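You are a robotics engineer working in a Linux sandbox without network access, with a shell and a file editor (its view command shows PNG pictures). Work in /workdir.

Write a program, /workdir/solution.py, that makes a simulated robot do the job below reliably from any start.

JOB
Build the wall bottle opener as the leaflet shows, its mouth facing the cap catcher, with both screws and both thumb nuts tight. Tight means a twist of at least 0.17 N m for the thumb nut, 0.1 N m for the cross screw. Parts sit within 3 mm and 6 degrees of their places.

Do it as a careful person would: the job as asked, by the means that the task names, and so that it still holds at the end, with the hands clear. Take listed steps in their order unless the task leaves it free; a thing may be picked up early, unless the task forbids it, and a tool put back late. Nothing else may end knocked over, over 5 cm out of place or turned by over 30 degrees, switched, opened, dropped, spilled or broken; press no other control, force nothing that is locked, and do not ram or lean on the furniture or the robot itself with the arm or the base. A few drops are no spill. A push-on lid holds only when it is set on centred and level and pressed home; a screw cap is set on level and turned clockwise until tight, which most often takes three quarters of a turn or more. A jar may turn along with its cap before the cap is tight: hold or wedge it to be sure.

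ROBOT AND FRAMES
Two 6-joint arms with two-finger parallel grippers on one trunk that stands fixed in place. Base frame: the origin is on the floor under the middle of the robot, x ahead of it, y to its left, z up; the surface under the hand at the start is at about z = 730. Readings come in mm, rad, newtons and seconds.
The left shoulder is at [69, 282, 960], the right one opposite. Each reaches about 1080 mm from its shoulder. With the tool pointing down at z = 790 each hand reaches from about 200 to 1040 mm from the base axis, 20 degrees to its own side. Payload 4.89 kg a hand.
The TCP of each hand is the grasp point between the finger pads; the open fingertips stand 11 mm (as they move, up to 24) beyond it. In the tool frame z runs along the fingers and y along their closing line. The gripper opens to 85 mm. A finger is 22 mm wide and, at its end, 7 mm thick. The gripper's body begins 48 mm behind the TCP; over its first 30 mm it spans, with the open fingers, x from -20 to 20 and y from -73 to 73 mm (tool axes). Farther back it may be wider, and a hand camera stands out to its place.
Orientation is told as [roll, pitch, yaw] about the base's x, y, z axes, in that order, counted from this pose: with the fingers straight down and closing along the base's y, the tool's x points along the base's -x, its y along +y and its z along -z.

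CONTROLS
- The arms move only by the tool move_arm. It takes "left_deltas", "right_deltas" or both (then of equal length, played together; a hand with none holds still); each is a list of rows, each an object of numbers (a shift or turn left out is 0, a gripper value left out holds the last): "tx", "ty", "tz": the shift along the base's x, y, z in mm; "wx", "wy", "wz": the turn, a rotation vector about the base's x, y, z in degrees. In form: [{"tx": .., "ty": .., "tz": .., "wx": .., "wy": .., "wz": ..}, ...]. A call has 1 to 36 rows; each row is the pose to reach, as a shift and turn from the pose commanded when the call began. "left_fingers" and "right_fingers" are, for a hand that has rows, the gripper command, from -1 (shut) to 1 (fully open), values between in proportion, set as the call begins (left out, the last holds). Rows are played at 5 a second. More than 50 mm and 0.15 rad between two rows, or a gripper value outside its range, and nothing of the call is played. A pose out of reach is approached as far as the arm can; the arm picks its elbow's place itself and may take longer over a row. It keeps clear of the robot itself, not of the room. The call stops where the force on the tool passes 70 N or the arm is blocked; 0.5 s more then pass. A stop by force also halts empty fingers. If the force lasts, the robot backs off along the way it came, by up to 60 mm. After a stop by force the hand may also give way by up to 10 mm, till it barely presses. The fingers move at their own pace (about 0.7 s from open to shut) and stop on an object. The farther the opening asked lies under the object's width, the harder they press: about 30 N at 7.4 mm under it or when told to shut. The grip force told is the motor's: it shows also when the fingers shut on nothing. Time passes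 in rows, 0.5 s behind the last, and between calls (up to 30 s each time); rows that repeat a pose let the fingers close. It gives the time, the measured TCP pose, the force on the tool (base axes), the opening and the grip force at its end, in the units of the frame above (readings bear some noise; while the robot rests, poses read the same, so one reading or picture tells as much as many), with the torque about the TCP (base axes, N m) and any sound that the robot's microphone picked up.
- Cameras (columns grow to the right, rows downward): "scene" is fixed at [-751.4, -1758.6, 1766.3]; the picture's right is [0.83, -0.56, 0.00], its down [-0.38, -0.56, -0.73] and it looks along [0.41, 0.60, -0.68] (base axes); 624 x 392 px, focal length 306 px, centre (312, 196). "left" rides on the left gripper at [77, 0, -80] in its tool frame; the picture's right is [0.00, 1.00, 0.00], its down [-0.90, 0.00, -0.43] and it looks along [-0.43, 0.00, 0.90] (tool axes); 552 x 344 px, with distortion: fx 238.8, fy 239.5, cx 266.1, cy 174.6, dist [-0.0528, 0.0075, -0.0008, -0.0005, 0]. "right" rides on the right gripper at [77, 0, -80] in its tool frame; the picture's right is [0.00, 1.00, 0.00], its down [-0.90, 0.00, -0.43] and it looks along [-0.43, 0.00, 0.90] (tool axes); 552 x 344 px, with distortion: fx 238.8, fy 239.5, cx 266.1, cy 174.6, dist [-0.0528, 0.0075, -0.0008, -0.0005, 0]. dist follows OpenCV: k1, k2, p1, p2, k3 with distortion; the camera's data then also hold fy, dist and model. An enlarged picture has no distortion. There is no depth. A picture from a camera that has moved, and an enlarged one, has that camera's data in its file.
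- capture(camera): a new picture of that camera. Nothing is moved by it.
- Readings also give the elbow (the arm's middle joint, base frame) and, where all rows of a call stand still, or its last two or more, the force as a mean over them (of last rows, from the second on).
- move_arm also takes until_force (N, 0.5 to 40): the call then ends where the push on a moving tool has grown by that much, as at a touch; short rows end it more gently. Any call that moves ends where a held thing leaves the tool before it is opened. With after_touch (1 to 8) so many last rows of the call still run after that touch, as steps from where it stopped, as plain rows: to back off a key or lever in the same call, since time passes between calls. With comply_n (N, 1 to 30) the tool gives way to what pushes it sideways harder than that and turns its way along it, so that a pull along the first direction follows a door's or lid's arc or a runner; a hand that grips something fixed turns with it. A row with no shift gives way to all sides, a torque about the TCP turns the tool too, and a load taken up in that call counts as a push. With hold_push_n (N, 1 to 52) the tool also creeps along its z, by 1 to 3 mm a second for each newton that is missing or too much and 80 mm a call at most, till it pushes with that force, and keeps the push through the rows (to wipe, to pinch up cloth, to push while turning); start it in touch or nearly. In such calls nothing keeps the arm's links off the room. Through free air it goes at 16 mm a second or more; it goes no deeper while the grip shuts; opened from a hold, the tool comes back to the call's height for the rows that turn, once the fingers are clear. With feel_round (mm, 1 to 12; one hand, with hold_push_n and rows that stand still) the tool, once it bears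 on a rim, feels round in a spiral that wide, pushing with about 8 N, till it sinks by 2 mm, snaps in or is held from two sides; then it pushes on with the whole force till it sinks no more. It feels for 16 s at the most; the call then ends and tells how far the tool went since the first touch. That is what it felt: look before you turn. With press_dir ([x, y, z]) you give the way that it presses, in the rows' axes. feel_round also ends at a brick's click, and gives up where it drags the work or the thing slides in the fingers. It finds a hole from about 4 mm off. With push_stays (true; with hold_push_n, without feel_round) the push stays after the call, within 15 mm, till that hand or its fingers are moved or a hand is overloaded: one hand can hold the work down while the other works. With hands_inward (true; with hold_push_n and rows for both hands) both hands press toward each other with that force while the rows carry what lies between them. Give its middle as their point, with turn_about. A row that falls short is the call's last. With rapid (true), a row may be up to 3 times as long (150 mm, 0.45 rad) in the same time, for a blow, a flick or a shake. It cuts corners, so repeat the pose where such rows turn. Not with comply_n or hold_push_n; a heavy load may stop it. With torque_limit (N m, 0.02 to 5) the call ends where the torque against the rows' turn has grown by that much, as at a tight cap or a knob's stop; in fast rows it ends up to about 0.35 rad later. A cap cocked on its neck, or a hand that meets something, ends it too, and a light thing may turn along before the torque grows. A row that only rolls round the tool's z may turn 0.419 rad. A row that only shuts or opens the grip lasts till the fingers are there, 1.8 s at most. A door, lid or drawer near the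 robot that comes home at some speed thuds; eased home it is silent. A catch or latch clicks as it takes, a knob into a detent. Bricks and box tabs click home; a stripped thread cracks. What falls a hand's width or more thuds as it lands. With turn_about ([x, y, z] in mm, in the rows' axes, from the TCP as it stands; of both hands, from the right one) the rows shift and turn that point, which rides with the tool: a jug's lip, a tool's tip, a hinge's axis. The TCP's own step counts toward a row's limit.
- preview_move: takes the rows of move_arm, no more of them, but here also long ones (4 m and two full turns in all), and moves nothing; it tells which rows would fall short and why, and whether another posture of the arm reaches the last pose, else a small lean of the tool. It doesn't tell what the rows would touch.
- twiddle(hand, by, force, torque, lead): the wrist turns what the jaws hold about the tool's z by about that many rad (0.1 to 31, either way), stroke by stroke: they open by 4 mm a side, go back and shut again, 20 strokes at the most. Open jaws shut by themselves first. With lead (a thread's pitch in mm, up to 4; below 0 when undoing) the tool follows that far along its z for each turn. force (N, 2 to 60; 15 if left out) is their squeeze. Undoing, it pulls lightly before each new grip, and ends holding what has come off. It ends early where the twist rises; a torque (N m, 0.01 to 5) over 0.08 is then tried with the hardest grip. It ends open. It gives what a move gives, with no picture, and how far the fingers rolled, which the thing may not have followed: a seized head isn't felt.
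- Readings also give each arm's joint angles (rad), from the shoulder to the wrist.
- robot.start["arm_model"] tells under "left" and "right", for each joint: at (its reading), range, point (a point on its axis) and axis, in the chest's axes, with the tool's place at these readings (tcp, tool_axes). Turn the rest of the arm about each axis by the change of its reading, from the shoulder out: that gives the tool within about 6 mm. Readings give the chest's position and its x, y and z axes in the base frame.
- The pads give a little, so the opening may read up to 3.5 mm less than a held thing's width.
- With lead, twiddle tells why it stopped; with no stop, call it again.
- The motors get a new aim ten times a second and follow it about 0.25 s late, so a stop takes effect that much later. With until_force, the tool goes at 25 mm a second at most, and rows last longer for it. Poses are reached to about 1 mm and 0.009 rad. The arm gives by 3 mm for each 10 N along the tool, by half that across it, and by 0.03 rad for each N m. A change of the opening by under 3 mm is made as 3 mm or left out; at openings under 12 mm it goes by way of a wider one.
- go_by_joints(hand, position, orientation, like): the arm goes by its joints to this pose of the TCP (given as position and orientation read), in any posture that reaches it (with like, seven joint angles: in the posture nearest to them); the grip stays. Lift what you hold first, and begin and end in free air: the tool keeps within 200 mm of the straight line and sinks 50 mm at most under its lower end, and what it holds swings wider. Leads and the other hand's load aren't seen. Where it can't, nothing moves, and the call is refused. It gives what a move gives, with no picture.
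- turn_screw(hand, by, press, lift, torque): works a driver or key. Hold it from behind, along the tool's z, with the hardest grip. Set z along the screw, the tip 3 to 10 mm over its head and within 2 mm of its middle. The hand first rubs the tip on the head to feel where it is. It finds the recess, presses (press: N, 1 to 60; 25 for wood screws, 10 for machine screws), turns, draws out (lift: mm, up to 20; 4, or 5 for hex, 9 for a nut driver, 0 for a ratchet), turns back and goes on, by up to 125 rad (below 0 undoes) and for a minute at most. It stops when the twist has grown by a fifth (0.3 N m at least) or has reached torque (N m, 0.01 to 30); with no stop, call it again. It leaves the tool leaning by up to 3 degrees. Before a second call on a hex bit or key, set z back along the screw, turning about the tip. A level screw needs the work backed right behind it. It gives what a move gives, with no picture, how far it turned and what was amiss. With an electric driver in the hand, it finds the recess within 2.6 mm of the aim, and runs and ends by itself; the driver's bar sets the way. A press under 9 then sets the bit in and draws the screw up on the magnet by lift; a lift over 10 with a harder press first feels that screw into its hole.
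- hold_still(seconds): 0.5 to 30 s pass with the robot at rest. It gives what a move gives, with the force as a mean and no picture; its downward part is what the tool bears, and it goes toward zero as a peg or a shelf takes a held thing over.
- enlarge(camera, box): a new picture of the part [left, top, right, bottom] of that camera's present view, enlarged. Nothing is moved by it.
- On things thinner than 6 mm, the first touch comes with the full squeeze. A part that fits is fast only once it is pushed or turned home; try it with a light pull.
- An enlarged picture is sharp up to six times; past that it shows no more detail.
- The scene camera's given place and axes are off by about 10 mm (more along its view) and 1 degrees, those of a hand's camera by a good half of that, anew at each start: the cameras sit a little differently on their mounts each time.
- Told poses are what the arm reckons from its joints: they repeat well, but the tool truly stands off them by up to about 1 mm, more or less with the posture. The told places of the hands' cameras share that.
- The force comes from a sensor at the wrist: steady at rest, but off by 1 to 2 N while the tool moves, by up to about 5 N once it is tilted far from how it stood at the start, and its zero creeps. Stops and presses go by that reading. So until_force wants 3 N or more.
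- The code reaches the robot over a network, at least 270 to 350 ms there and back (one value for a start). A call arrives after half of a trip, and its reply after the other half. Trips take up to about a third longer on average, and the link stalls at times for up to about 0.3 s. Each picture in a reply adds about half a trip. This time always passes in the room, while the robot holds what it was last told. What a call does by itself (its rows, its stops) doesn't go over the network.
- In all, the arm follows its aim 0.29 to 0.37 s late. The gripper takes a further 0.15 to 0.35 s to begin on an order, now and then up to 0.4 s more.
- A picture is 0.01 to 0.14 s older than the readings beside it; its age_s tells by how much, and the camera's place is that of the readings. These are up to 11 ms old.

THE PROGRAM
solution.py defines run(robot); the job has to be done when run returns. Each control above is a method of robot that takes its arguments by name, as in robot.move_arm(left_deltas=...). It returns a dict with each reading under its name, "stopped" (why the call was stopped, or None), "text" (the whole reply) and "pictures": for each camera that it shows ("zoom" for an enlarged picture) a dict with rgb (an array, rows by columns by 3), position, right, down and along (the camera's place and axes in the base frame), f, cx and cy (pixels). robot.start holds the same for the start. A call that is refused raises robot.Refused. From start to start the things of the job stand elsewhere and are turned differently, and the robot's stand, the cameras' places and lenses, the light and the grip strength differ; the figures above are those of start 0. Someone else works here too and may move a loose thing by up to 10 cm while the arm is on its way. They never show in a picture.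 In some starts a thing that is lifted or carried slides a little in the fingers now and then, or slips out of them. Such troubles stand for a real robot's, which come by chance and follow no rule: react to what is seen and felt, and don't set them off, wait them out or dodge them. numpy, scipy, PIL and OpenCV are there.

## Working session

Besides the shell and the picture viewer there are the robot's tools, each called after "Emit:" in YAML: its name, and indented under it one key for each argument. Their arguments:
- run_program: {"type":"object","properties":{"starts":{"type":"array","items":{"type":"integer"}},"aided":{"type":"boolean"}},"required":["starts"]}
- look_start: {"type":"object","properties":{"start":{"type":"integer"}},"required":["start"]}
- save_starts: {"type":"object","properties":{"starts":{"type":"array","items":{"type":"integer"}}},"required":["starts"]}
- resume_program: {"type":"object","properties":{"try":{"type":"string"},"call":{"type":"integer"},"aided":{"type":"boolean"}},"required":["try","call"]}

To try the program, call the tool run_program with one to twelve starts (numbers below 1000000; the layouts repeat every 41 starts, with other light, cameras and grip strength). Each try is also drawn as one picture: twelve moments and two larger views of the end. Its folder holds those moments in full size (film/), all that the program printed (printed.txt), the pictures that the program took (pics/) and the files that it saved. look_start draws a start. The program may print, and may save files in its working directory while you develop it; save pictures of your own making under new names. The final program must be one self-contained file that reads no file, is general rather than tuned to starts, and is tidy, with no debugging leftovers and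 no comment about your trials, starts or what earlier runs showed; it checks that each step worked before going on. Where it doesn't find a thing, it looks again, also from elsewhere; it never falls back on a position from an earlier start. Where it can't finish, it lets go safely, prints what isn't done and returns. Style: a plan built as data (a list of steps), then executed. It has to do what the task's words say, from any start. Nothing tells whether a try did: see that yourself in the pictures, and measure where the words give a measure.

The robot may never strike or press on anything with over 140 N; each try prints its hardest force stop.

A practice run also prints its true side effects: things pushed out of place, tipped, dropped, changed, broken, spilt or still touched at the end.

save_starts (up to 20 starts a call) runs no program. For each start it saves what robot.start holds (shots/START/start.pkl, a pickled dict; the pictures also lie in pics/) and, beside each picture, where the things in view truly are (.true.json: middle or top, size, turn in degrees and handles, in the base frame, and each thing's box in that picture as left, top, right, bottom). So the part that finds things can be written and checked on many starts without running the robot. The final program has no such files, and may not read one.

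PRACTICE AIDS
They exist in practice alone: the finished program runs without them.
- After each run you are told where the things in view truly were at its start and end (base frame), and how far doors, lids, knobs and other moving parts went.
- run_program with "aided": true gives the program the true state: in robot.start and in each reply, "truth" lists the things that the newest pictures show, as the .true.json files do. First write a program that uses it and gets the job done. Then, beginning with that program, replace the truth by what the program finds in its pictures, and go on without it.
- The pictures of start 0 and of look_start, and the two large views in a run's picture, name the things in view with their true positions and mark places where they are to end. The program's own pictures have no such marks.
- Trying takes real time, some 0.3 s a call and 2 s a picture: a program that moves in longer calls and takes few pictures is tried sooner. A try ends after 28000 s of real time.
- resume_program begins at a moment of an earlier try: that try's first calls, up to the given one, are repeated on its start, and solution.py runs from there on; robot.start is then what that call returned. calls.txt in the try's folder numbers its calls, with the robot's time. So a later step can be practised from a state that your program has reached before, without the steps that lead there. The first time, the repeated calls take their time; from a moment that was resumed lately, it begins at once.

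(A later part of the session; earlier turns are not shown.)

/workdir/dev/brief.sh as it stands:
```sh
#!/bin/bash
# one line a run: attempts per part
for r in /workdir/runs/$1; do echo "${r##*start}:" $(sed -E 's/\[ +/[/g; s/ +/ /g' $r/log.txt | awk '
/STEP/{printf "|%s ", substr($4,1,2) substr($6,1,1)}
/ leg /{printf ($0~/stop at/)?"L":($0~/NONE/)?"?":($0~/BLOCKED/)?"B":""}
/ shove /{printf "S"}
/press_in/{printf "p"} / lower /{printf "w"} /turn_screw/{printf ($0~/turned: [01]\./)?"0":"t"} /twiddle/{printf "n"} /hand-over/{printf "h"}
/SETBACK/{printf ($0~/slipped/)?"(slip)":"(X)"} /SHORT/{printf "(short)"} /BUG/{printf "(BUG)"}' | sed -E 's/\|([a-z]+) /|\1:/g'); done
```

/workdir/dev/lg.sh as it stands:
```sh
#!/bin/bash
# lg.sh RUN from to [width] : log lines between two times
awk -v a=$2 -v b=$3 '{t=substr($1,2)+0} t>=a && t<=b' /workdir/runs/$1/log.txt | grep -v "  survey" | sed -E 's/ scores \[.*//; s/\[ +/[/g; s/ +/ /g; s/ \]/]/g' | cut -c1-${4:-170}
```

Emit:
run_program:
  starts: [85,88,89,90,92,93,95,97,101,104,106,109]
  aided: true

```text
start 85: the program ran to its end; ended at 1672 s after 524 calls; force stops 0; side effects: none; picture: runs/026_start85/film.png
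truly, at the start (base frame, mm): oak backboard middle [739.0, -110.0, 771.0], turned -93.0 degrees; notched catcher side middle [669.0, -352.0, 766.0], turned -73.0 degrees; notched catcher side middle [683.0, -398.0, 766.0], turned -73.0 degrees; catcher bottom middle [698.0, -444.0, 762.0], turned -73.0 degrees; front slat middle [522.0, -97.0, 736.0], turned 124.0 degrees; front slat middle [477.0, -264.0, 736.0], turned -30.0 degrees; cast opener middle [718.0, 116.0, 746.0], turned 71.0 degrees; thumb nut middle [810.0, 138.0, 737.0], turned -72.0 degrees; thumb nut middle [787.0, -427.0, 737.0], turned -71.0 degrees; cross screw middle [621.0, 123.0, 734.0], turned 90.0 degrees; cross screw middle [624.0, -156.0, 734.0], turned -139.0 degrees; panel rack middle [683.0, -398.0, 743.0], turned -73.0 degrees; opener blank middle [668.0, 408.0, 741.0], turned 0.0 degrees; cross screwdriver middle [856.0, 233.0, 745.0], turned 1.0 degrees; screw block middle [863.0, 30.0, 741.0], turned -90.0 degrees
truly, at the end (base frame, mm): oak backboard middle [739.0, -114.0, 771.0], turned -93.0 degrees; notched catcher side middle [681.0, -203.0, 772.0], turned -3.0 degrees; notched catcher side middle [785.0, -208.0, 772.0], turned -3.0 degrees; catcher bottom middle [731.0, -244.0, 768.0], turned -93.0 degrees; front slat middle [732.0, -231.0, 800.0], turned 87.0 degrees; front slat middle [735.0, -180.0, 800.0], turned -92.0 degrees; cast opener middle [743.0, -39.0, 763.0], turned -93.0 degrees; thumb nut middle [732.0, -232.0, 813.0], turned 104.0 degrees; thumb nut middle [735.0, -180.0, 813.0], turned 142.0 degrees; cross screw middle [712.0, -37.0, 748.0], turned -32.0 degrees; cross screw middle [774.0, -41.0, 748.0], turned 135.0 degrees; backing square middle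 [613.0, 490.0, 736.0], turned -90.0 degrees; jig base middle [678.0, 700.0, 771.0], turned -90.0 degrees; heel block middle [698.0, 490.0, 743.0], turned -90.0 degrees; opener blank middle [668.0, 408.0, 741.0], turned 0.0 degrees; panel rack middle [683.0, -398.0, 743.0], turned -73.0 degrees
Could not put the screwdriver back: the screwdriver slipped out of the fingers.
The bottle opener is built.

start 88: the program ran to its end; ended at 1931 s after 636 calls; force stops 6, the hardest at 88 N; side effects: jig leaflet was pushed out of place; picture: runs/026_start88/film.png
truly, at the start (base frame, mm): oak backboard middle [772.0, -100.0, 771.0], turned -84.0 degrees; notched catcher side middle [725.0, -333.0, 766.0], turned -63.0 degrees; notched catcher side middle [747.0, -376.0, 766.0], turned -63.0 degrees; catcher bottom middle [768.0, -419.0, 762.0], turned -63.0 degrees; front slat middle [888.0, -308.0, 736.0], turned -88.0 degrees; front slat middle [957.0, -404.0, 736.0], turned 30.0 degrees; cast opener middle [599.0, -4.0, 746.0], turned 95.0 degrees; thumb nut middle [897.0, -270.0, 737.0], turned -2.0 degrees; thumb nut middle [611.0, -207.0, 737.0], turned -176.0 degrees; cross screw middle [663.0, -90.0, 734.0], turned 167.0 degrees; cross screw middle [866.0, 83.0, 734.0], turned -180.0 degrees; cross screwdriver middle [677.0, 204.0, 745.0], turned -36.0 degrees; panel rack middle [747.0, -376.0, 743.0], turned -63.0 degrees
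truly, at the end (base frame, mm): oak backboard middle [773.0, -104.0, 771.0], turned -85.0 degrees; notched catcher side middle [729.0, -201.0, 772.0], turned 5.0 degrees; notched catcher side middle [833.0, -191.0, 772.0], turned 5.0 degrees; catcher bottom middle [784.0, -234.0, 768.0], turned -85.0 degrees; front slat middle [778.0, -170.0, 800.0], turned -84.0 degrees; front slat middle [783.0, -222.0, 800.0], turned 95.0 degrees; cast opener middle [767.0, -29.0, 763.0], turned -85.0 degrees; thumb nut middle [783.0, -222.0, 813.0], turned -80.0 degrees; thumb nut middle [779.0, -170.0, 813.0], turned -3.0 degrees; cross screw middle [736.0, -32.0, 748.0], turned -33.0 degrees; backing square middle [663.0, 490.0, 736.0], turned -90.0 degrees; jig base middle [728.0, 700.0, 771.0], turned -90.0 degrees; heel block middle [748.0, 490.0, 743.0], turned -90.0 degrees
Could not set the second screw in its hole: the left hand fell short by 64 mm (stopped in row 21 (left hand): the force on the tool passed its limit at 88 N (the readings are from after the stop); the commanded pose is now the measured one).
Could not set the second screw in its hole: the left hand fell short by 52 mm (stopped in row 16 (left hand): the force on the tool passed its limit at 78 N (the readings are from after the stop); the commanded pose is now the measured one).
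Could not set the second screw in its hole: the left hand fell short by 41 mm (stopped in row 23 (left hand): the force on the tool passed its limit at 75 N (the readings are from after the stop); the commanded pose is now the measured one).
Could not set the second screw in its hole: the left hand fell short by 35 mm (stopped in row 20 (left hand): the force on the tool passed its limit at 76 N (the readings are from after the stop); the commanded pose is now the measured one).
Could not set the second screw in its hole: the left hand fell short by 7 mm (stopped in row 8 (left hand): the force on the tool passed its limit at 70 N (the readings are from after the stop); the commanded pose is now the measured one).
Could not set the second screw in its hole: the left hand fell short by 8 mm (None).
Could not set the second screw in its hole: the left hand fell short by 7 mm (None).
Could not set the second screw in its hole: the left hand fell short by 6 mm (None).
Could not set the second screw in its hole: the left hand fell short by 9 mm (None).
Could not set the second screw in its hole: the left hand fell short by 12 mm (stopped in row 11 (left hand): the force on the tool passed its limit at 70 N (the readings are from after the stop); the commanded pose is now the measured one).
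Could not run the second thumb nut tight: the thumb nut slipped out of the fingers.
The bottle opener is built.

start 89: the program ran to its end; ended at 1599 s after 501 calls; force stops 0; side effects: none; picture: runs/026_start89/film.png
truly, at the start (base frame, mm): oak backboard middle [657.0, -33.0, 771.0], turned 4.0 degrees; notched catcher side middle [775.0, -220.0, 766.0], turned -85.0 degrees; notched catcher side middle [779.0, -268.0, 766.0], turned -85.0 degrees; catcher bottom middle [783.0, -316.0, 762.0], turned -85.0 degrees; front slat middle [861.0, -398.0, 736.0], turned -85.0 degrees; front slat middle [639.0, -269.0, 736.0], turned -27.0 degrees; cast opener middle [731.0, 140.0, 746.0], turned -112.0 degrees; thumb nut middle [784.0, 211.0, 737.0], turned 163.0 degrees; thumb nut middle [898.0, -290.0, 737.0], turned -20.0 degrees; cross screw middle [664.0, 62.0, 734.0], turned -86.0 degrees; cross screw middle [610.0, 126.0, 734.0], turned 163.0 degrees; panel rack middle [779.0, -268.0, 743.0], turned -85.0 degrees; cross screwdriver middle [723.0, 334.0, 745.0], turned 3.0 degrees
truly, at the end (base frame, mm): oak backboard middle [656.0, -32.0, 771.0], turned 3.0 degrees; notched catcher side middle [751.0, -78.0, 772.0], turned -87.0 degrees; notched catcher side middle [745.0, 26.0, 772.0], turned -86.0 degrees; catcher bottom middle [786.0, -23.0, 768.0], turned 3.0 degrees; front slat middle [774.0, -25.0, 800.0], turned 3.0 degrees; front slat middle [722.0, -28.0, 800.0], turned 3.0 degrees; cast opener middle [581.0, -36.0, 763.0], turned 3.0 degrees; thumb nut middle [722.0, -28.0, 813.0], turned -35.0 degrees; thumb nut middle [774.0, -24.0, 813.0], turned 180.0 degrees; cross screw middle [580.0, -5.0, 748.0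], turned -107.0 degrees; cross screw middle [583.0, -67.0, 748.0], turned 84.0 degrees; backing square middle [663.0, 590.0, 736.0], turned -90.0 degrees; maple bottle opener middle [623.0, -815.0, 741.0], turned -90.0 degrees; opener blank middle [718.0, 508.0, 741.0], turned 0.0 degrees; heel block middle [748.0, 590.0, 743.0], turned -90.0 degrees
The bottle opener is built.

start 90: the program ran to its end; ended at 1759 s after 527 calls; force stops 0; side effects: none; picture: runs/026_start90/film.png
truly, at the start (base frame, mm): oak backboard middle [728.0, -100.0, 771.0], turned 84.0 degrees; notched catcher side middle [698.0, -319.0, 766.0], turned -83.0 degrees; notched catcher side middle [704.0, -367.0, 766.0], turned -83.0 degrees; catcher bottom middle [709.0, -414.0, 762.0], turned -83.0 degrees; front slat middle [576.0, -258.0, 736.0], turned -13.0 degrees; front slat middle [849.0, -443.0, 736.0], turned 97.0 degrees; cast opener middle [629.0, 145.0, 746.0], turned -154.0 degrees; thumb nut middle [617.0, -259.0, 737.0], turned 98.0 degrees; thumb nut middle [567.0, 19.0, 737.0], turned -131.0 degrees; cross screw middle [904.0, -240.0, 734.0], turned 11.0 degrees; cross screw middle [900.0, 123.0, 734.0], turned -137.0 degrees; panel rack middle [704.0, -367.0, 743.0], turned -83.0 degrees; cross screwdriver middle [780.0, 176.0, 745.0], turned -39.0 degrees; opener blank middle [668.0, 408.0, 741.0], turned 0.0 degrees; screw block middle [863.0, 30.0, 741.0], turned -90.0 degrees; nut board middle [863.0, -130.0, 743.0], turned -90.0 degrees
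truly, at the end (base frame, mm): oak backboard middle [727.0, -98.0, 771.0], turned 84.0 degrees; notched catcher side middle [789.0, -12.0, 772.0], turned -6.0 degrees; notched catcher side middle [685.0, -1.0, 772.0], turned -6.0 degrees; catcher bottom middle [741.0, 31.0, 768.0], turned -96.0 degrees; front slat middle [734.0, -33.0, 800.0], turned 84.0 degrees; front slat middle [739.0, 19.0, 800.0], turned 84.0 degrees; cast opener middle [720.0, -173.0, 763.0], turned 84.0 degrees; thumb nut middle [740.0, 19.0, 813.0], turned -57.0 degrees; thumb nut middle [734.0, -33.0, 813.0], turned -117.0 degrees; cross screw middle [689.0, -170.0, 748.0], turned -53.0 degrees; cross screw middle [750.0, -176.0, 748.0], turned 153.0 degrees; backing square middle [613.0, 490.0, 736.0], turned -90.0 degrees; jig base middle [678.0, 700.0, 771.0], turned -90.0 degrees; heel block middle [698.0, 490.0, 743.0], turned -90.0 degrees; opener blank middle [668.0, 408.0, 741.0], turned 0.0 degrees; maple bottle opener middle [573.0, -915.0, 741.0], turned -90.0 degrees
The bottle opener is built.

start 92: the program ran to its end; ended at 1787 s after 563 calls; force stops 0; side effects: none; picture: runs/026_start92/film.png
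truly, at the start (base frame, mm): oak backboard middle [653.0, -2.0, 771.0], turned 13.0 degrees; notched catcher side middle [675.0, -180.0, 766.0], turned -116.0 degrees; notched catcher side middle [654.0, -223.0, 766.0], turned -116.0 degrees; catcher bottom middle [632.0, -266.0, 762.0], turned -116.0 degrees; front slat middle [929.0, -305.0, 736.0], turned -47.0 degrees; front slat middle [563.0, -400.0, 736.0], turned -121.0 degrees; cast opener middle [728.0, 211.0, 746.0], turned -140.0 degrees; thumb nut middle [691.0, 128.0, 737.0], turned -17.0 degrees; thumb nut middle [775.0, -181.0, 737.0], turned 115.0 degrees; cross screw middle [797.0, 227.0, 734.0], turned 81.0 degrees; cross screw middle [857.0, 47.0, 734.0], turned -91.0 degrees; cross screwdriver middle [634.0, 329.0, 745.0], turned 4.0 degrees; panel rack middle [654.0, -223.0, 743.0], turned -116.0 degrees; screw block middle [863.0, 130.0, 741.0], turned -90.0 degrees; opener blank middle [668.0, 508.0, 741.0], turned 0.0 degrees; nut board middle [863.0, -30.0, 743.0], turned -90.0 degrees
truly, at the end (base frame, mm): oak backboard middle [651.0, -1.0, 771.0], turned 13.0 degrees; notched catcher side middle [729.0, 71.0, 772.0], turned -77.0 degrees; notched catcher side middle [753.0, -31.0, 772.0], turned -77.0 degrees; catcher bottom middle [778.0, 29.0, 768.0], turned -167.0 degrees; front slat middle [766.0, 26.0, 800.0], turned 14.0 degrees; front slat middle [715.0, 14.0, 800.0], turned 13.0 degrees; cast opener middle [578.0, -18.0, 763.0], turned 13.0 degrees; thumb nut middle [716.0, 14.0, 813.0], turned 170.0 degrees; thumb nut middle [766.0, 26.0, 813.0], turned -52.0 degrees; cross screw middle [585.0, -48.0, 748.0], turned 80.0 degrees; cross screw middle [571.0, 12.0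, 748.0], turned -98.0 degrees; backing square middle [613.0, 590.0, 736.0], turned -90.0 degrees; maple bottle opener middle [573.0, -815.0, 741.0], turned -90.0 degrees; opener blank middle [668.0, 508.0, 741.0], turned 0.0 degrees; heel block middle [698.0, 590.0, 743.0], turned -90.0 degrees; jig base middle [678.0, 800.0, 771.0], turned -90.0 degrees
Could not stand the bottom panel in its groove: the bottom panel sits badly in the fingers.
The bottle opener is built.

start 93: the program ran to its end; ended at 1569 s after 489 calls; force stops 0; side effects: none; picture: runs/026_start93/film.png
truly, at the start (base frame, mm): oak backboard middle [626.0, 44.0, 771.0], turned -176.0 degrees; notched catcher side middle [691.0, -210.0, 766.0], turned -108.0 degrees; notched catcher side middle [676.0, -256.0, 766.0], turned -108.0 degrees; catcher bottom middle [661.0, -302.0, 762.0], turned -108.0 degrees; front slat middle [807.0, -141.0, 736.0], turned -90.0 degrees; front slat middle [863.0, -291.0, 736.0], turned 14.0 degrees; cast opener middle [775.0, 268.0, 746.0], turned -79.0 degrees; thumb nut middle [841.0, 116.0, 737.0], turned 160.0 degrees; thumb nut middle [633.0, -81.0, 737.0], turned 98.0 degrees; cross screw middle [951.0, -101.0, 734.0], turned -177.0 degrees; cross screw middle [641.0, 354.0, 734.0], turned 117.0 degrees; panel rack middle [676.0, -256.0, 743.0], turned -108.0 degrees; cross screwdriver middle [827.0, 411.0, 745.0], turned -10.0 degrees
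truly, at the end (base frame, mm): oak backboard middle [621.0, 45.0, 771.0], turned -176.0 degrees; notched catcher side middle [534.0, -13.0, 772.0], turned -86.0 degrees; notched catcher side middle [526.0, 91.0, 772.0], turned -86.0 degrees; catcher bottom middle [492.0, 36.0, 768.0], turned 4.0 degrees; front slat middle [555.0, 41.0, 800.0], turned 5.0 degrees; front slat middle [504.0, 37.0, 800.0], turned -175.0 degrees; cast opener middle [696.0, 50.0, 763.0], turned -176.0 degrees; thumb nut middle [504.0, 37.0, 813.0], turned 7.0 degrees; thumb nut middle [555.0, 40.0, 813.0], turned -70.0 degrees; cross screw middle [694.0, 81.0, 748.0], turned -110.0 degrees; backing square middle [663.0, 640.0, 736.0], turned -90.0 degrees; maple bottle opener middle [623.0, -765.0, 741.0], turned -90.0 degrees; opener blank middle [718.0, 558.0, 741.0], turned 0.0 degrees; walnut bottle opener middle [623.0, -845.0, 741.0], turned -90.0 degrees; heel block middle [748.0, 640.0, 743.0], turned -90.0 degrees
The bottle opener is built.

start 95: the program ran to its end; ended at 1692 s after 509 calls; force stops 0; side effects: none; picture: runs/026_start95/film.png
truly, at the start (base frame, mm): oak backboard middle [577.0, -139.0, 771.0], turned -171.0 degrees; notched catcher side middle [645.0, -286.0, 766.0], turned -104.0 degrees; notched catcher side middle [633.0, -333.0, 766.0], turned -104.0 degrees; catcher bottom middle [621.0, -380.0, 762.0], turned -104.0 degrees; front slat middle [839.0, -297.0, 736.0], turned 54.0 degrees; front slat middle [867.0, -419.0, 736.0], turned 63.0 degrees; cast opener middle [657.0, 178.0, 746.0], turned 61.0 degrees; thumb nut middle [829.0, -183.0, 737.0], turned 23.0 degrees; thumb nut middle [744.0, 201.0, 737.0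], turned -57.0 degrees; cross screw middle [914.0, 131.0, 734.0], turned -58.0 degrees; cross screw middle [676.0, 101.0, 734.0], turned 28.0 degrees; panel rack middle [633.0, -333.0, 743.0], turned -104.0 degrees; cross screwdriver middle [737.0, 313.0, 745.0], turned -32.0 degrees; screw block middle [863.0, 80.0, 741.0], turned -90.0 degrees; opener blank middle [668.0, 458.0, 741.0], turned 0.0 degrees
truly, at the end (base frame, mm): oak backboard middle [577.0, -141.0, 771.0], turned -170.0 degrees; notched catcher side middle [496.0, -208.0, 772.0], turned -80.0 degrees; notched catcher side middle [478.0, -105.0, 772.0], turned -80.0 degrees; catcher bottom middle [449.0, -162.0, 768.0], turned 10.0 degrees; front slat middle [513.0, -152.0, 800.0], turned -170.0 degrees; front slat middle [462.0, -161.0, 800.0], turned -170.0 degrees; cast opener middle [651.0, -128.0, 763.0], turned -171.0 degrees; thumb nut middle [461.0, -161.0, 813.0], turned -133.0 degrees; thumb nut middle [512.0, -152.0, 813.0], turned 95.0 degrees; cross screw middle [657.0, -159.0, 748.0], turned 65.0 degrees; cross screw middle [646.0, -98.0, 748.0], turned -107.0 degrees; backing square middle [613.0, 540.0, 736.0], turned -90.0 degrees; heel block middle [698.0, 540.0, 743.0], turned -90.0 degrees; opener blank middle [668.0, 458.0, 741.0], turned 0.0 degrees; jig base middle [678.0, 750.0, 771.0], turned -90.0 degrees; maple bottle opener middle [573.0, -865.0, 741.0], turned -90.0 degrees
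The bottle opener is built.

start 97: the program ran to its end; ended at 2150 s after 724 calls; force stops 0; side effects: none; picture: runs/026_start97/film.png
truly, at the start (base frame, mm): oak backboard middle [688.0, 16.0, 771.0], turned -5.0 degrees; notched catcher side middle [703.0, -220.0, 766.0], turned -68.0 degrees; notched catcher side middle [721.0, -265.0, 766.0], turned -68.0 degrees; catcher bottom middle [738.0, -309.0, 762.0], turned -68.0 degrees; front slat middle [810.0, -127.0, 736.0], turned 101.0 degrees; front slat middle [1001.0, -298.0, 736.0], turned -50.0 degrees; cast opener middle [805.0, 249.0, 746.0], turned -27.0 degrees; thumb nut middle [944.0, -81.0, 737.0], turned -133.0 degrees; thumb nut middle [929.0, -195.0, 737.0], turned -178.0 degrees; cross screw middle [755.0, 160.0, 734.0], turned 136.0 degrees; panel rack middle [721.0, -265.0, 743.0], turned -68.0 degrees; cross screwdriver middle [750.0, 386.0, 745.0], turned 31.0 degrees
truly, at the end (base frame, mm): oak backboard middle [688.0, 19.0, 771.0], turned -4.0 degrees; notched catcher side middle [776.0, -40.0, 772.0], turned -94.0 degrees; notched catcher side middle [784.0, 64.0, 772.0], turned -94.0 degrees; catcher bottom middle [818.0, 9.0, 768.0], turned 176.0 degrees; front slat middle [754.0, 13.0, 800.0], turned 176.0 degrees; front slat middle [806.0, 9.0, 800.0], turned -4.0 degrees; cast opener middle [613.0, 24.0, 763.0], turned -4.0 degrees; thumb nut middle [806.0, 10.0, 813.0], turned 113.0 degrees; thumb nut middle [754.0, 14.0, 813.0], turned 36.0 degrees; cross screw middle [611.0, -6.0, 748.0], turned 108.0 degrees; backing square middle [663.0, 640.0, 736.0], turned -90.0 degrees; maple bottle opener middle [623.0, -765.0, 741.0], turned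 -90.0 degrees; opener blank middle [718.0, 558.0, 741.0], turned 0.0 degrees; walnut bottle opener middle [623.0, -845.0, 741.0], turned -90.0 degrees; heel block middle [748.0, 640.0, 743.0], turned -90.0 degrees
Could not seat the opener in its pocket: the opener slipped out of the fingers.
Could not seat the opener in its pocket: the opener slipped out of the fingers.
Could not set the first screw in its hole: the screw slipped out of the fingers.
Could not set the first screw in its hole: there is no way to take the screw.
Could not set the first screw in its hole: the screw slipped out of the fingers.
Could not set the second screw in its hole: the fingers missed the screw.
Could not set the second screw in its hole: the fingers missed the screw.
Could not lay the second slat over its stud: the slat slipped out of the fingers.
The bottle opener is built.

start 101: the program ran to its end; ended at 1830 s after 590 calls; force stops 0; side effects: none; picture: runs/026_start101/film.png
truly, at the start (base frame, mm): oak backboard middle [719.0, -52.0, 771.0], turned -92.0 degrees; notched catcher side middle [657.0, -299.0, 766.0], turned -96.0 degrees; notched catcher side middle [652.0, -346.0, 766.0], turned -96.0 degrees; catcher bottom middle [647.0, -394.0, 762.0], turned -96.0 degrees; front slat middle [792.0, -446.0, 736.0], turned 20.0 degrees; front slat middle [911.0, -320.0, 736.0], turned -110.0 degrees; cast opener middle [523.0, -8.0, 746.0], turned -94.0 degrees; thumb nut middle [597.0, -215.0, 737.0], turned -178.0 degrees; thumb nut middle [853.0, -240.0, 737.0], turned -125.0 degrees; cross screw middle [817.0, 83.0, 734.0], turned 93.0 degrees; cross screw middle [798.0, 154.0, 734.0], turned -79.0 degrees; panel rack middle [652.0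, -346.0, 743.0], turned -96.0 degrees
truly, at the end (base frame, mm): oak backboard middle [720.0, -51.0, 771.0], turned -92.0 degrees; notched catcher side middle [769.0, -144.0, 772.0], turned -2.0 degrees; notched catcher side middle [665.0, -141.0, 772.0], turned -2.0 degrees; catcher bottom middle [717.0, -181.0, 768.0], turned -92.0 degrees; front slat middle [718.0, -116.0, 800.0], turned 88.0 degrees; front slat middle [717.0, -168.0, 800.0], turned -91.0 degrees; cast opener middle [722.0, 24.0, 763.0], turned -92.0 degrees; thumb nut middle [718.0, -117.0, 813.0], turned 22.0 degrees; thumb nut middle [716.0, -169.0, 813.0], turned 103.0 degrees; backing square middle [613.0, 540.0, 736.0], turned -90.0 degrees; heel block middle [698.0, 540.0, 743.0], turned -90.0 degrees; opener blank middle [668.0, 458.0, 741.0], turned 0.0 degrees; jig base middle [678.0, 750.0, 771.0], turned -90.0 degrees; maple bottle opener middle [573.0, -865.0, 741.0], turned -90.0 degrees; panel rack middle [652.0, -346.0, 743.0], turned -96.0 degrees
Could not seat the opener in its pocket: the opener is not in its place.
Could not seat the opener in its pocket: the opener is not in its place.
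The bottle opener is built.

start 104: the program ran to its end; ended at 1733 s after 501 calls; force stops 0; side effects: none; picture: runs/026_start104/film.png
truly, at the start (base frame, mm): oak backboard middle [592.0, -143.0, 771.0], turned -7.0 degrees; notched catcher side middle [647.0, -289.0, 766.0], turned -87.0 degrees; notched catcher side middle [649.0, -337.0, 766.0], turned -87.0 degrees; catcher bottom middle [651.0, -385.0, 762.0], turned -87.0 degrees; front slat middle [844.0, -213.0, 736.0], turned 139.0 degrees; front slat middle [901.0, -410.0, 736.0], turned 156.0 degrees; cast opener middle [788.0, 63.0, 746.0], turned -29.0 degrees; thumb nut middle [940.0, -255.0, 737.0], turned -102.0 degrees; thumb nut middle [838.0, -105.0, 737.0], turned -73.0 degrees; cross screw middle [837.0, 206.0, 734.0], turned 101.0 degrees; cross screw middle [933.0, 156.0, 734.0], turned 141.0 degrees; panel rack middle [649.0, -337.0, 743.0], turned -87.0 degrees; cross screwdriver middle [723.0, 321.0, 745.0], turned -8.0 degrees
truly, at the end (base frame, mm): oak backboard middle [593.0, -141.0, 771.0], turned -7.0 degrees; notched catcher side middle [679.0, -204.0, 772.0], turned -97.0 degrees; notched catcher side middle [690.0, -100.0, 772.0], turned -96.0 degrees; catcher bottom middle [722.0, -156.0, 768.0], turned -6.0 degrees; front slat middle [659.0, -149.0, 800.0], turned 174.0 degrees; front slat middle [710.0, -155.0, 800.0], turned 174.0 degrees; cast opener middle [518.0, -133.0, 763.0], turned -6.0 degrees; thumb nut middle [710.0, -155.0, 813.0], turned 87.0 degrees; thumb nut middle [659.0, -149.0, 813.0], turned 110.0 degrees; cross screw middle [515.0, -163.0, 748.0], turned 43.0 degrees; backing square middle [663.0, 540.0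, 736.0], turned -90.0 degrees; opener blank middle [718.0, 458.0, 741.0], turned 0.0 degrees; maple bottle opener middle [623.0, -865.0, 741.0], turned -90.0 degrees; heel block middle [748.0, 540.0, 743.0], turned -90.0 degrees; jig base middle [728.0, 750.0, 771.0], turned -90.0 degrees; panel rack middle [649.0, -338.0, 743.0], turned -87.0 degrees
The bottle opener is built.

start 106: the program ran to its end; ended at 1735 s after 534 calls; force stops 0; side effects: none; picture: runs/026_start106/film.png
truly, at the start (base frame, mm): oak backboard middle [519.0, 58.0, 771.0], turned 116.0 degrees; notched catcher side middle [600.0, -214.0, 766.0], turned -56.0 degrees; notched catcher side middle [627.0, -254.0, 766.0], turned -56.0 degrees; catcher bottom middle [654.0, -294.0, 762.0], turned -56.0 degrees; front slat middle [793.0, -220.0, 736.0], turned 160.0 degrees; front slat middle [815.0, -397.0, 736.0], turned -86.0 degrees; cast opener middle [726.0, 41.0, 746.0], turned 110.0 degrees; thumb nut middle [835.0, -321.0, 737.0], turned 74.0 degrees; thumb nut middle [843.0, 52.0, 737.0], turned 139.0 degrees; cross screw middle [801.0, 23.0, 734.0], turned 112.0 degrees; cross screw middle [827.0, -124.0, 734.0], turned 96.0 degrees; panel rack middle [627.0, -254.0, 743.0], turned -56.0 degrees; cross screwdriver middle [672.0, 368.0, 745.0], turned 12.0 degrees
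truly, at the end (base frame, mm): oak backboard middle [519.0, 56.0, 771.0], turned 116.0 degrees; notched catcher side middle [525.0, 161.0, 772.0], turned 26.0 degrees; notched catcher side middle [432.0, 115.0, 772.0], turned 26.0 degrees; catcher bottom middle [462.0, 172.0, 768.0], turned -64.0 degrees; front slat middle [490.0, 115.0, 800.0], turned 116.0 degrees; front slat middle [467.0, 161.0, 800.0], turned -64.0 degrees; cast opener middle [552.0, -12.0, 763.0], turned 116.0 degrees; thumb nut middle [490.0, 115.0, 813.0], turned -54.0 degrees; thumb nut middle [467.0, 162.0, 813.0], turned -130.0 degrees; cross screw middle [580.0, 2.0, 748.0], turned 166.0 degrees; cross screw middle [524.0, -25.0, 748.0], turned 3.0 degrees; backing square middle [613.0, 590.0, 736.0], turned -90.0 degrees; maple bottle opener middle [573.0, -815.0, 741.0], turned -90.0 degrees; opener blank middle [668.0, 508.0, 741.0], turned 0.0 degrees; heel block middle [698.0, 590.0, 743.0], turned -90.0 degrees; jig base middle [678.0, 800.0, 771.0], turned -90.0 degrees
Could not lay the first slat over its stud: the fingers missed the slat.
Could not run the first thumb nut tight: the thumb nut slipped out of the fingers.
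The bottle opener is built.

start 109: the program ran to its end; ended at 1812 s after 578 calls; force stops 0; side effects: none; picture: runs/026_start109/film.png
truly, at the start (base frame, mm): oak backboard middle [616.0, 197.0, 771.0], turned -171.0 degrees; notched catcher side middle [582.0, -204.0, 766.0], turned -56.0 degrees; notched catcher side middle [609.0, -244.0, 766.0], turned -56.0 degrees; catcher bottom middle [636.0, -284.0, 762.0], turned -56.0 degrees; front slat middle [774.0, -159.0, 736.0], turned -121.0 degrees; front slat middle [787.0, -303.0, 736.0], turned -63.0 degrees; cast opener middle [517.0, -42.0, 746.0], turned 145.0 degrees; thumb nut middle [574.0, 47.0, 737.0], turned -121.0 degrees; thumb nut middle [809.0, -252.0, 737.0], turned 110.0 degrees; cross screw middle [811.0, -60.0, 734.0], turned -4.0 degrees; cross screw middle [906.0, 76.0, 734.0], turned -37.0 degrees; panel rack middle [609.0, -244.0, 743.0], turned -56.0 degrees; cross screwdriver middle [682.0, 350.0, 745.0], turned 6.0 degrees; opener blank middle [668.0, 508.0, 741.0], turned 0.0 degrees; screw block middle [863.0, 130.0, 741.0], turned -90.0 degrees
truly, at the end (base frame, mm): oak backboard middle [617.0, 196.0, 771.0], turned -169.0 degrees; notched catcher side middle [517.0, 231.0, 772.0], turned -79.0 degrees; notched catcher side middle [536.0, 128.0, 772.0], turned -79.0 degrees; catcher bottom middle [489.0, 173.0, 768.0], turned 10.0 degrees; front slat middle [552.0, 184.0, 800.0], turned 11.0 degrees; front slat middle [501.0, 174.0, 800.0], turned 11.0 degrees; cast opener middle [691.0, 210.0, 763.0], turned -170.0 degrees; thumb nut middle [552.0, 184.0, 813.0], turned 72.0 degrees; thumb nut middle [501.0, 175.0, 813.0], turned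 -28.0 degrees; cross screw middle [685.0, 240.0, 748.0], turned -180.0 degrees; cross screw middle [696.0, 180.0, 748.0], turned 116.0 degrees; backing square middle [613.0, 590.0, 736.0], turned -90.0 degrees; maple bottle opener middle [573.0, -815.0, 741.0], turned -90.0 degrees; opener blank middle [668.0, 508.0, 741.0], turned 0.0 degrees; heel block middle [698.0, 590.0, 743.0], turned -90.0 degrees; jig base middle [678.0, 800.0, 771.0], turned -90.0 degrees
Could not set the first screw in its hole: the screw slipped out of the fingers.
The bottle opener is built.
```

```bash
cd /workdir; dev/brief.sh '026*'; grep "  survey" runs/026_start88/log.txt | sed -E 's/\[ +/[/g; s/ +/ /g' | cut -c1-120; dev/lg.sh 026_start88 270 560 260 | cut -c1-240 | head -40
```

```text
101: |lot:|seo:p(X)|seo:ppppppp(X)|seo:pp|sef:Lw|ses:Lw|drf:httt|drs:ttt|pus:h|stf:p|sts:p|stb:pp|laf:www|las:www|ruf:nnn|rus:nn
104: |lot:|seo:p|sef:Lw|ses:Lw|drf:httt|drs:ttt|pus:h|stf:p|sts:p|stb:pp|laf:ww|las:w|ruf:nnn|rus:nnn
106: |lot:|seo:p|sef:Lw|ses:w|drf:httt|drs:ttt|pus:h|stf:p|sts:p|stb:pppppp|laf:(X)|laf:ww|las:ww|ruf:(slip)|ruf:nnn|rus:nnn
109: |lot:|seo:pp|sef:L(slip)|sef:Lw|ses:Lw|drf:Lhttt|drs:ttt|pus:h|stf:p|sts:p|stb:pp|laf:w|las:ww|ruf:nnn|rus:nnn
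85: |lot:|seo:pp|sef:w|ses:Lw|drf:httt|drs:ttt|pus:h(slip)|pus:|stf:p|sts:pp|stb:pp|laf:w|las:ww|ruf:nnn|rus:Lnnn
88: |lot:|seo:p|sef:Lw|ses:(short)(X)|ses:(short)(X)|ses:(short)(X)|ses:(short)(X)|ses:(short)(X)|ses:(short)(X)|ses:(short)(X)|ses:(short)(X)|ses:(short)(X)|ses:(short)(X)|ses:Lww|drf:httt|drs:ttt|pus:h|stf:p|sts:p|stb:pp|laf:ww|las:ww|ruf:nnn|rus:(slip)|rus:LLnnn
89: |lot:|seo:p|sef:Lw|ses:w|drf:httt|drs:ttt|pus:h|stf:p|sts:ppp|stb:pp|laf:ww|las:w|ruf:nnn|rus:nnn
90: |lot:|seo:p|sef:Lw|ses:Lw|drf:httt|drs:ttt|pus:h|stf:pppppp|sts:p|stb:pp|laf:ww|las:ww|ruf:nnn|rus:nnn
92: |lot:|seo:p|sef:Lw|ses:Lw|drf:httt|drs:ttt0|pus:h|stf:p|sts:p|stb:pp(X)|stb:pppp|laf:ww|las:ww|ruf:nnn|rus:nnn
93: |lot:|seo:p|sef:w|ses:Lw|drf:httt|drs:ttt|pus:h|stf:p|sts:p|stb:pp|laf:www|las:w|ruf:nnn|rus:nn
95: |lot:|seo:p|sef:w|ses:Lw|drf:httt|drs:t0tt|pus:h|stf:pppp|sts:p|stb:pp|laf:ww|las:ww|ruf:nnn|rus:nnn
97: |lot:|seo:p(slip)|seo:(slip)|seo:p|sef:L(slip)|sef:?(X)|sef:L(slip)|sef:Lw|ses:?S?SL(X)|ses:L(X)|ses:?Sw|drf:httt|drs:ttt|pus:h|stf:p|sts:p|stb:pp|laf:ww|las:L(slip)|las:w|ruf:nnn|rus:Lnn
[96s v22] survey backboard [771. -100. 771.] err [-0.8 0.1 0. ] yaw -0 tilt 0/0
[96s v22] survey leaflet [1074. -112. 870.] err [2.4 2. 6.6] yaw 89 tilt 0/0
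[96s v22] survey panel rack [746. -375. 743.] err [-0.9 1.1 0. ] yaw -1 tilt 0/0
[96s v22] survey side panel [726. -332. 766.] err [0.5 0.9 0. ] yaw -1 tilt 0/0
[96s v22] survey side panel [747. -375. 766.] err [0.1 1.3 0. ] yaw -0 tilt 0/0
[96s v22] survey bottom panel [768. -418. 762.] err [0.2 1.3 0.5] yaw -1 tilt 0/0
[96s v22] survey nut board [912. -129. 743.] err [-1.4 1.1 0. ] yaw -1 tilt 0/0
[96s v22] survey screw block [913. 31. 741.] err [0.1 1. 0. ] yaw 1 tilt 0/0
[96s v22] survey opener [597. -4. 746.] err [-1.5 0.1 0. ] yaw -0 tilt 0/0
[96s v22] survey slat [957. -403. 736.] err [-0.4 0.9 0. ] yaw 0 tilt 0/0
[96s v22] survey slat [886. -307. 736.] err [-1.6 0.6 0. ] yaw 0 tilt 0/0
[96s v22] survey thumb nut [610. -206. 738.] err [-1.4 0.7 0.5] yaw -1 tilt 0/0
[96s v22] survey thumb nut [896. -269. 738.] err [-1. 1.5 0.5] yaw 4 tilt 0/0
[96s v22] survey screwdriver [675. 204. 744.] err [-1.6 -0.3 -1.2] yaw -1 tilt 87/0
[96s v22] survey screw [662. -89. 734.] err [-1.2 1.5 0.4] yaw 53 tilt 74/74
[96s v22] survey screw [1158. 533. 734.] err [291.9 449.9 0.4] yaw 170 tilt 75/74
[273s v47] CALL left {'left_fingers': 1.0} stopped in row 23 (left hand): the force on the tool passed its limit at 75 N (the readings are from after the stop); the commanded pose is now the measured one [] at [1065.44 533.03 822.51]
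[273s v47] SHORT left goal [1085.24 534.43 786.31] [0.65 0.15 -0.74] at [1065.44 533.03 822.51] force [-17.4 2.8 8.2] wrist [927.36 498.44 966.15] joints [-0.25 1.27 0. 0.74 2.79 1.54 2.3] every row is in reach
[273s v47] SETBACK Setback('the left hand fell short by 41 mm (stopped in row 23 (left hand): the force on the tool passed its limit at 75 N (the readings are from after the stop); the commanded pose is now the measured one)') follow:218 < 
[273s v47] STEP set the second screw in its hole cpu 34
[278s v47] CALL left {'left_fingers': 1.0} stopped in row 20 (left hand): the force on the tool passed its limit at 76 N (the readings are from after the stop); the commanded pose is now the measured one [] at [1074.94 538.83 837.71]
[278s v47] SHORT left goal [1088.36 537.74 805.1] [0.66 0.15 -0.73] at [1074.94 538.83 837.71] force [-14. 4.3 8.2] wrist [927.66 502. 982.48] joints [-0.27 1.27 0. 0.7 2.79 1.48 -0.05] every row is in reach
[278s v47] SETBACK Setback('the left hand fell short by 35 mm (stopped in row 20 (left hand): the force on the tool passed its limit at 76 N (the readings are from after the stop); the commanded pose is now the measured one)') follow:218 < 
[278s v47] STEP set the second screw in its hole cpu 34
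[282s v47] CALL left {'left_fingers': 1.0} stopped in row 8 (left hand): the force on the tool passed its limit at 70 N (the readings are from after the stop); the commanded pose is now the measured one [] at [1071.14 536.13 842.31]
[282s v47] SHORT left goal [1075.32 532.17 838.81] [0.49 0.11 -0.87] at [1071.14 536.13 842.31] force [-15.9 -0.6 4.6] wrist [957.35 505.28 1048.39] joints [-0.26 1.26 0. 0.67 2.65 1.5 0.77] every row is in reach
[282s v47] SETBACK Setback('the left hand fell short by 7 mm (stopped in row 8 (left hand): the force on the tool passed its limit at 70 N (the readings are from after the stop); the commanded pose is now the measured one)') follow:218 < cr
[282s v47] STEP set the second screw in its hole cpu 35
[289s v47] SHORT left goal [1064.63 498.45 822.48] [0.65 0.14 -0.74] at [1064.04 496.93 830.11] force [-26.4 2.7 25.] wrist [906.58 463.84 1002.44] joints [-0.21 1.25 0. 0.74 2.74 1.57 -1.96] every row is in reach
[289s v47] SETBACK Setback('the left hand fell short by 8 mm (None)') follow:218 < cross:1333 < travel:1300 < look_at:1427 < recognise:1476 < inspect:1466 < fetch:1695 < pick:2026 < set_screw:2084
[289s v47] STEP set the second screw in its hole cpu 36
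[296s v47] SHORT left goal [1058.82 516.65 823.48] [0.66 0.15 -0.74] at [1059.54 518.93 817.21] force [-2.8 -4.6 2.9] wrist [899.46 481.1 1002.1] joints [-0.24 1.25 0. 0.75 2.73 1.55 0.81] every row is in reach
[296s v47] SETBACK Setback('the left hand fell short by 7 mm (None)') follow:218 < cross:1333 < travel:1300 < look_at:1427 < recognise:1476 < inspect:1466 < fetch:1695 < pick:2026 < set_screw:2084
[296s v47] STEP set the second screw in its hole cpu 36
[303s v47] SHORT left goal [1068.17 532.93 831.58] [0.65 0.15 -0.74] at [1066.04 528.63 835.71] force [-33.7 -17.2 13.5] wrist [910.29 496.94 1011.42] joints [-0.24 1.25 0. 0.69 2.67 1.56 -1.58] every row is in reach
[303s v47] SETBACK Setback('the left hand fell short by 6 mm (None)') follow:218 < cross:1333 < travel:1300 < look_at:1427 < recognise:1476 < inspect:1466 < fetch:1695 < pick:2026 < set_screw:2084
[303s v47] STEP set the second screw in its hole cpu 37
[318s v48] SHORT left goal [1087.49 516.82 784.76] [0.65 0.15 -0.74] at [1083.84 516.83 792.61] force [-35.4 -7.7 19.8] wrist [929.61 480.82 964.6] joints [-0.21 1.39 0. 0.55 2.68 1.61 0.01] every row is in reach
[318s v48] SETBACK Setback('the left hand fell short by 9 mm (None)') follow:218 < cross:1333 < travel:1300 < look_at:1427 < recognise:1476 < inspect:1466 < fetch:1695 < pick:2026 < set_screw:2084
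[318s v48] STEP set the second screw in its hole cpu 38
[330s v49] CALL left {'left_fingers': 1.0} stopped in row 11 (left hand): the force on the tool passed its limit at 70 N (the readings are from after the stop); the commanded pose is now the measured one [] at [1087.34 522.73 797.31]
[330s v49] SHORT left goal [1088.59 531.57 788.68] [0.65 0.15 -0.74] at [1087.34 522.73 797.31] force [-3. -1.3 0.3] wrist [930.71 495.58 968.52] joints [-0.22 1.39 0. 0.54 2.69 1.6 -0.36] every row is in reach
[330s v49] SETBACK Setback('the left hand fell short by 12 mm (stopped in row 11 (left hand): the force on the tool passed its limit at 70 N (the readings are from after the stop); the commanded pose is now the measured one)') follow:218 < 
[330s v49] STEP set the second screw in its hole cpu 39
[339s v51] recognised screw left support 0.02 fill -0.98 at [1158. 533. 734.] err [291.8 450.1 0.4] yaw 170 tilt 75/74
[363s v55] recognised screw left support 0.15 fill -0.83 at [1032. 723. 734.] err [165.7 640.1 0.4] yaw -84 tilt 75/74
[420s v69] recognised screw left support 0.71 fill 0.59 at [866. 83. 734.] err [-0.3 0.1 0.4] yaw 1 tilt 74/74
[420s v69] leg screw left grip 3 stop at [575. 5. 732.] lean 0
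[423s v70] last look screw support 0.77 243 moved [0.42 0.27 0.01] err [0.1 0.3 0.4] yaw 0 tilt 74/74
[432s v70] grasp screw left opening 10.9 of 10.9 force [0.32 0.12 -0.08]
[434s v70] weight screw [-0.5 0.43 1.07]
[436s v71] load screw support 0.7 181 slid [0.15 -0.08 0.06] [-0. -0.11 0.02] err [0.2 0.5 -0.7] yaw -9 tilt 74/74
[462s v73] recognised screw right support 0.67 fill 0.49 at [580. -1. 734.] err [-1. -0.1 0.1] yaw -44 tilt 75/74
[462s v73] leg screw right grip 1 last lean 61
[467s v74] last look screw support 0.62 204 moved [0.19 0.15 -0.01] err [-0.8 0. 0.1] yaw -46 tilt 75/74
[474s v74] grasp screw right opening 10.6 of 10.9 force [-0.06 -3.42 -1.16]
```

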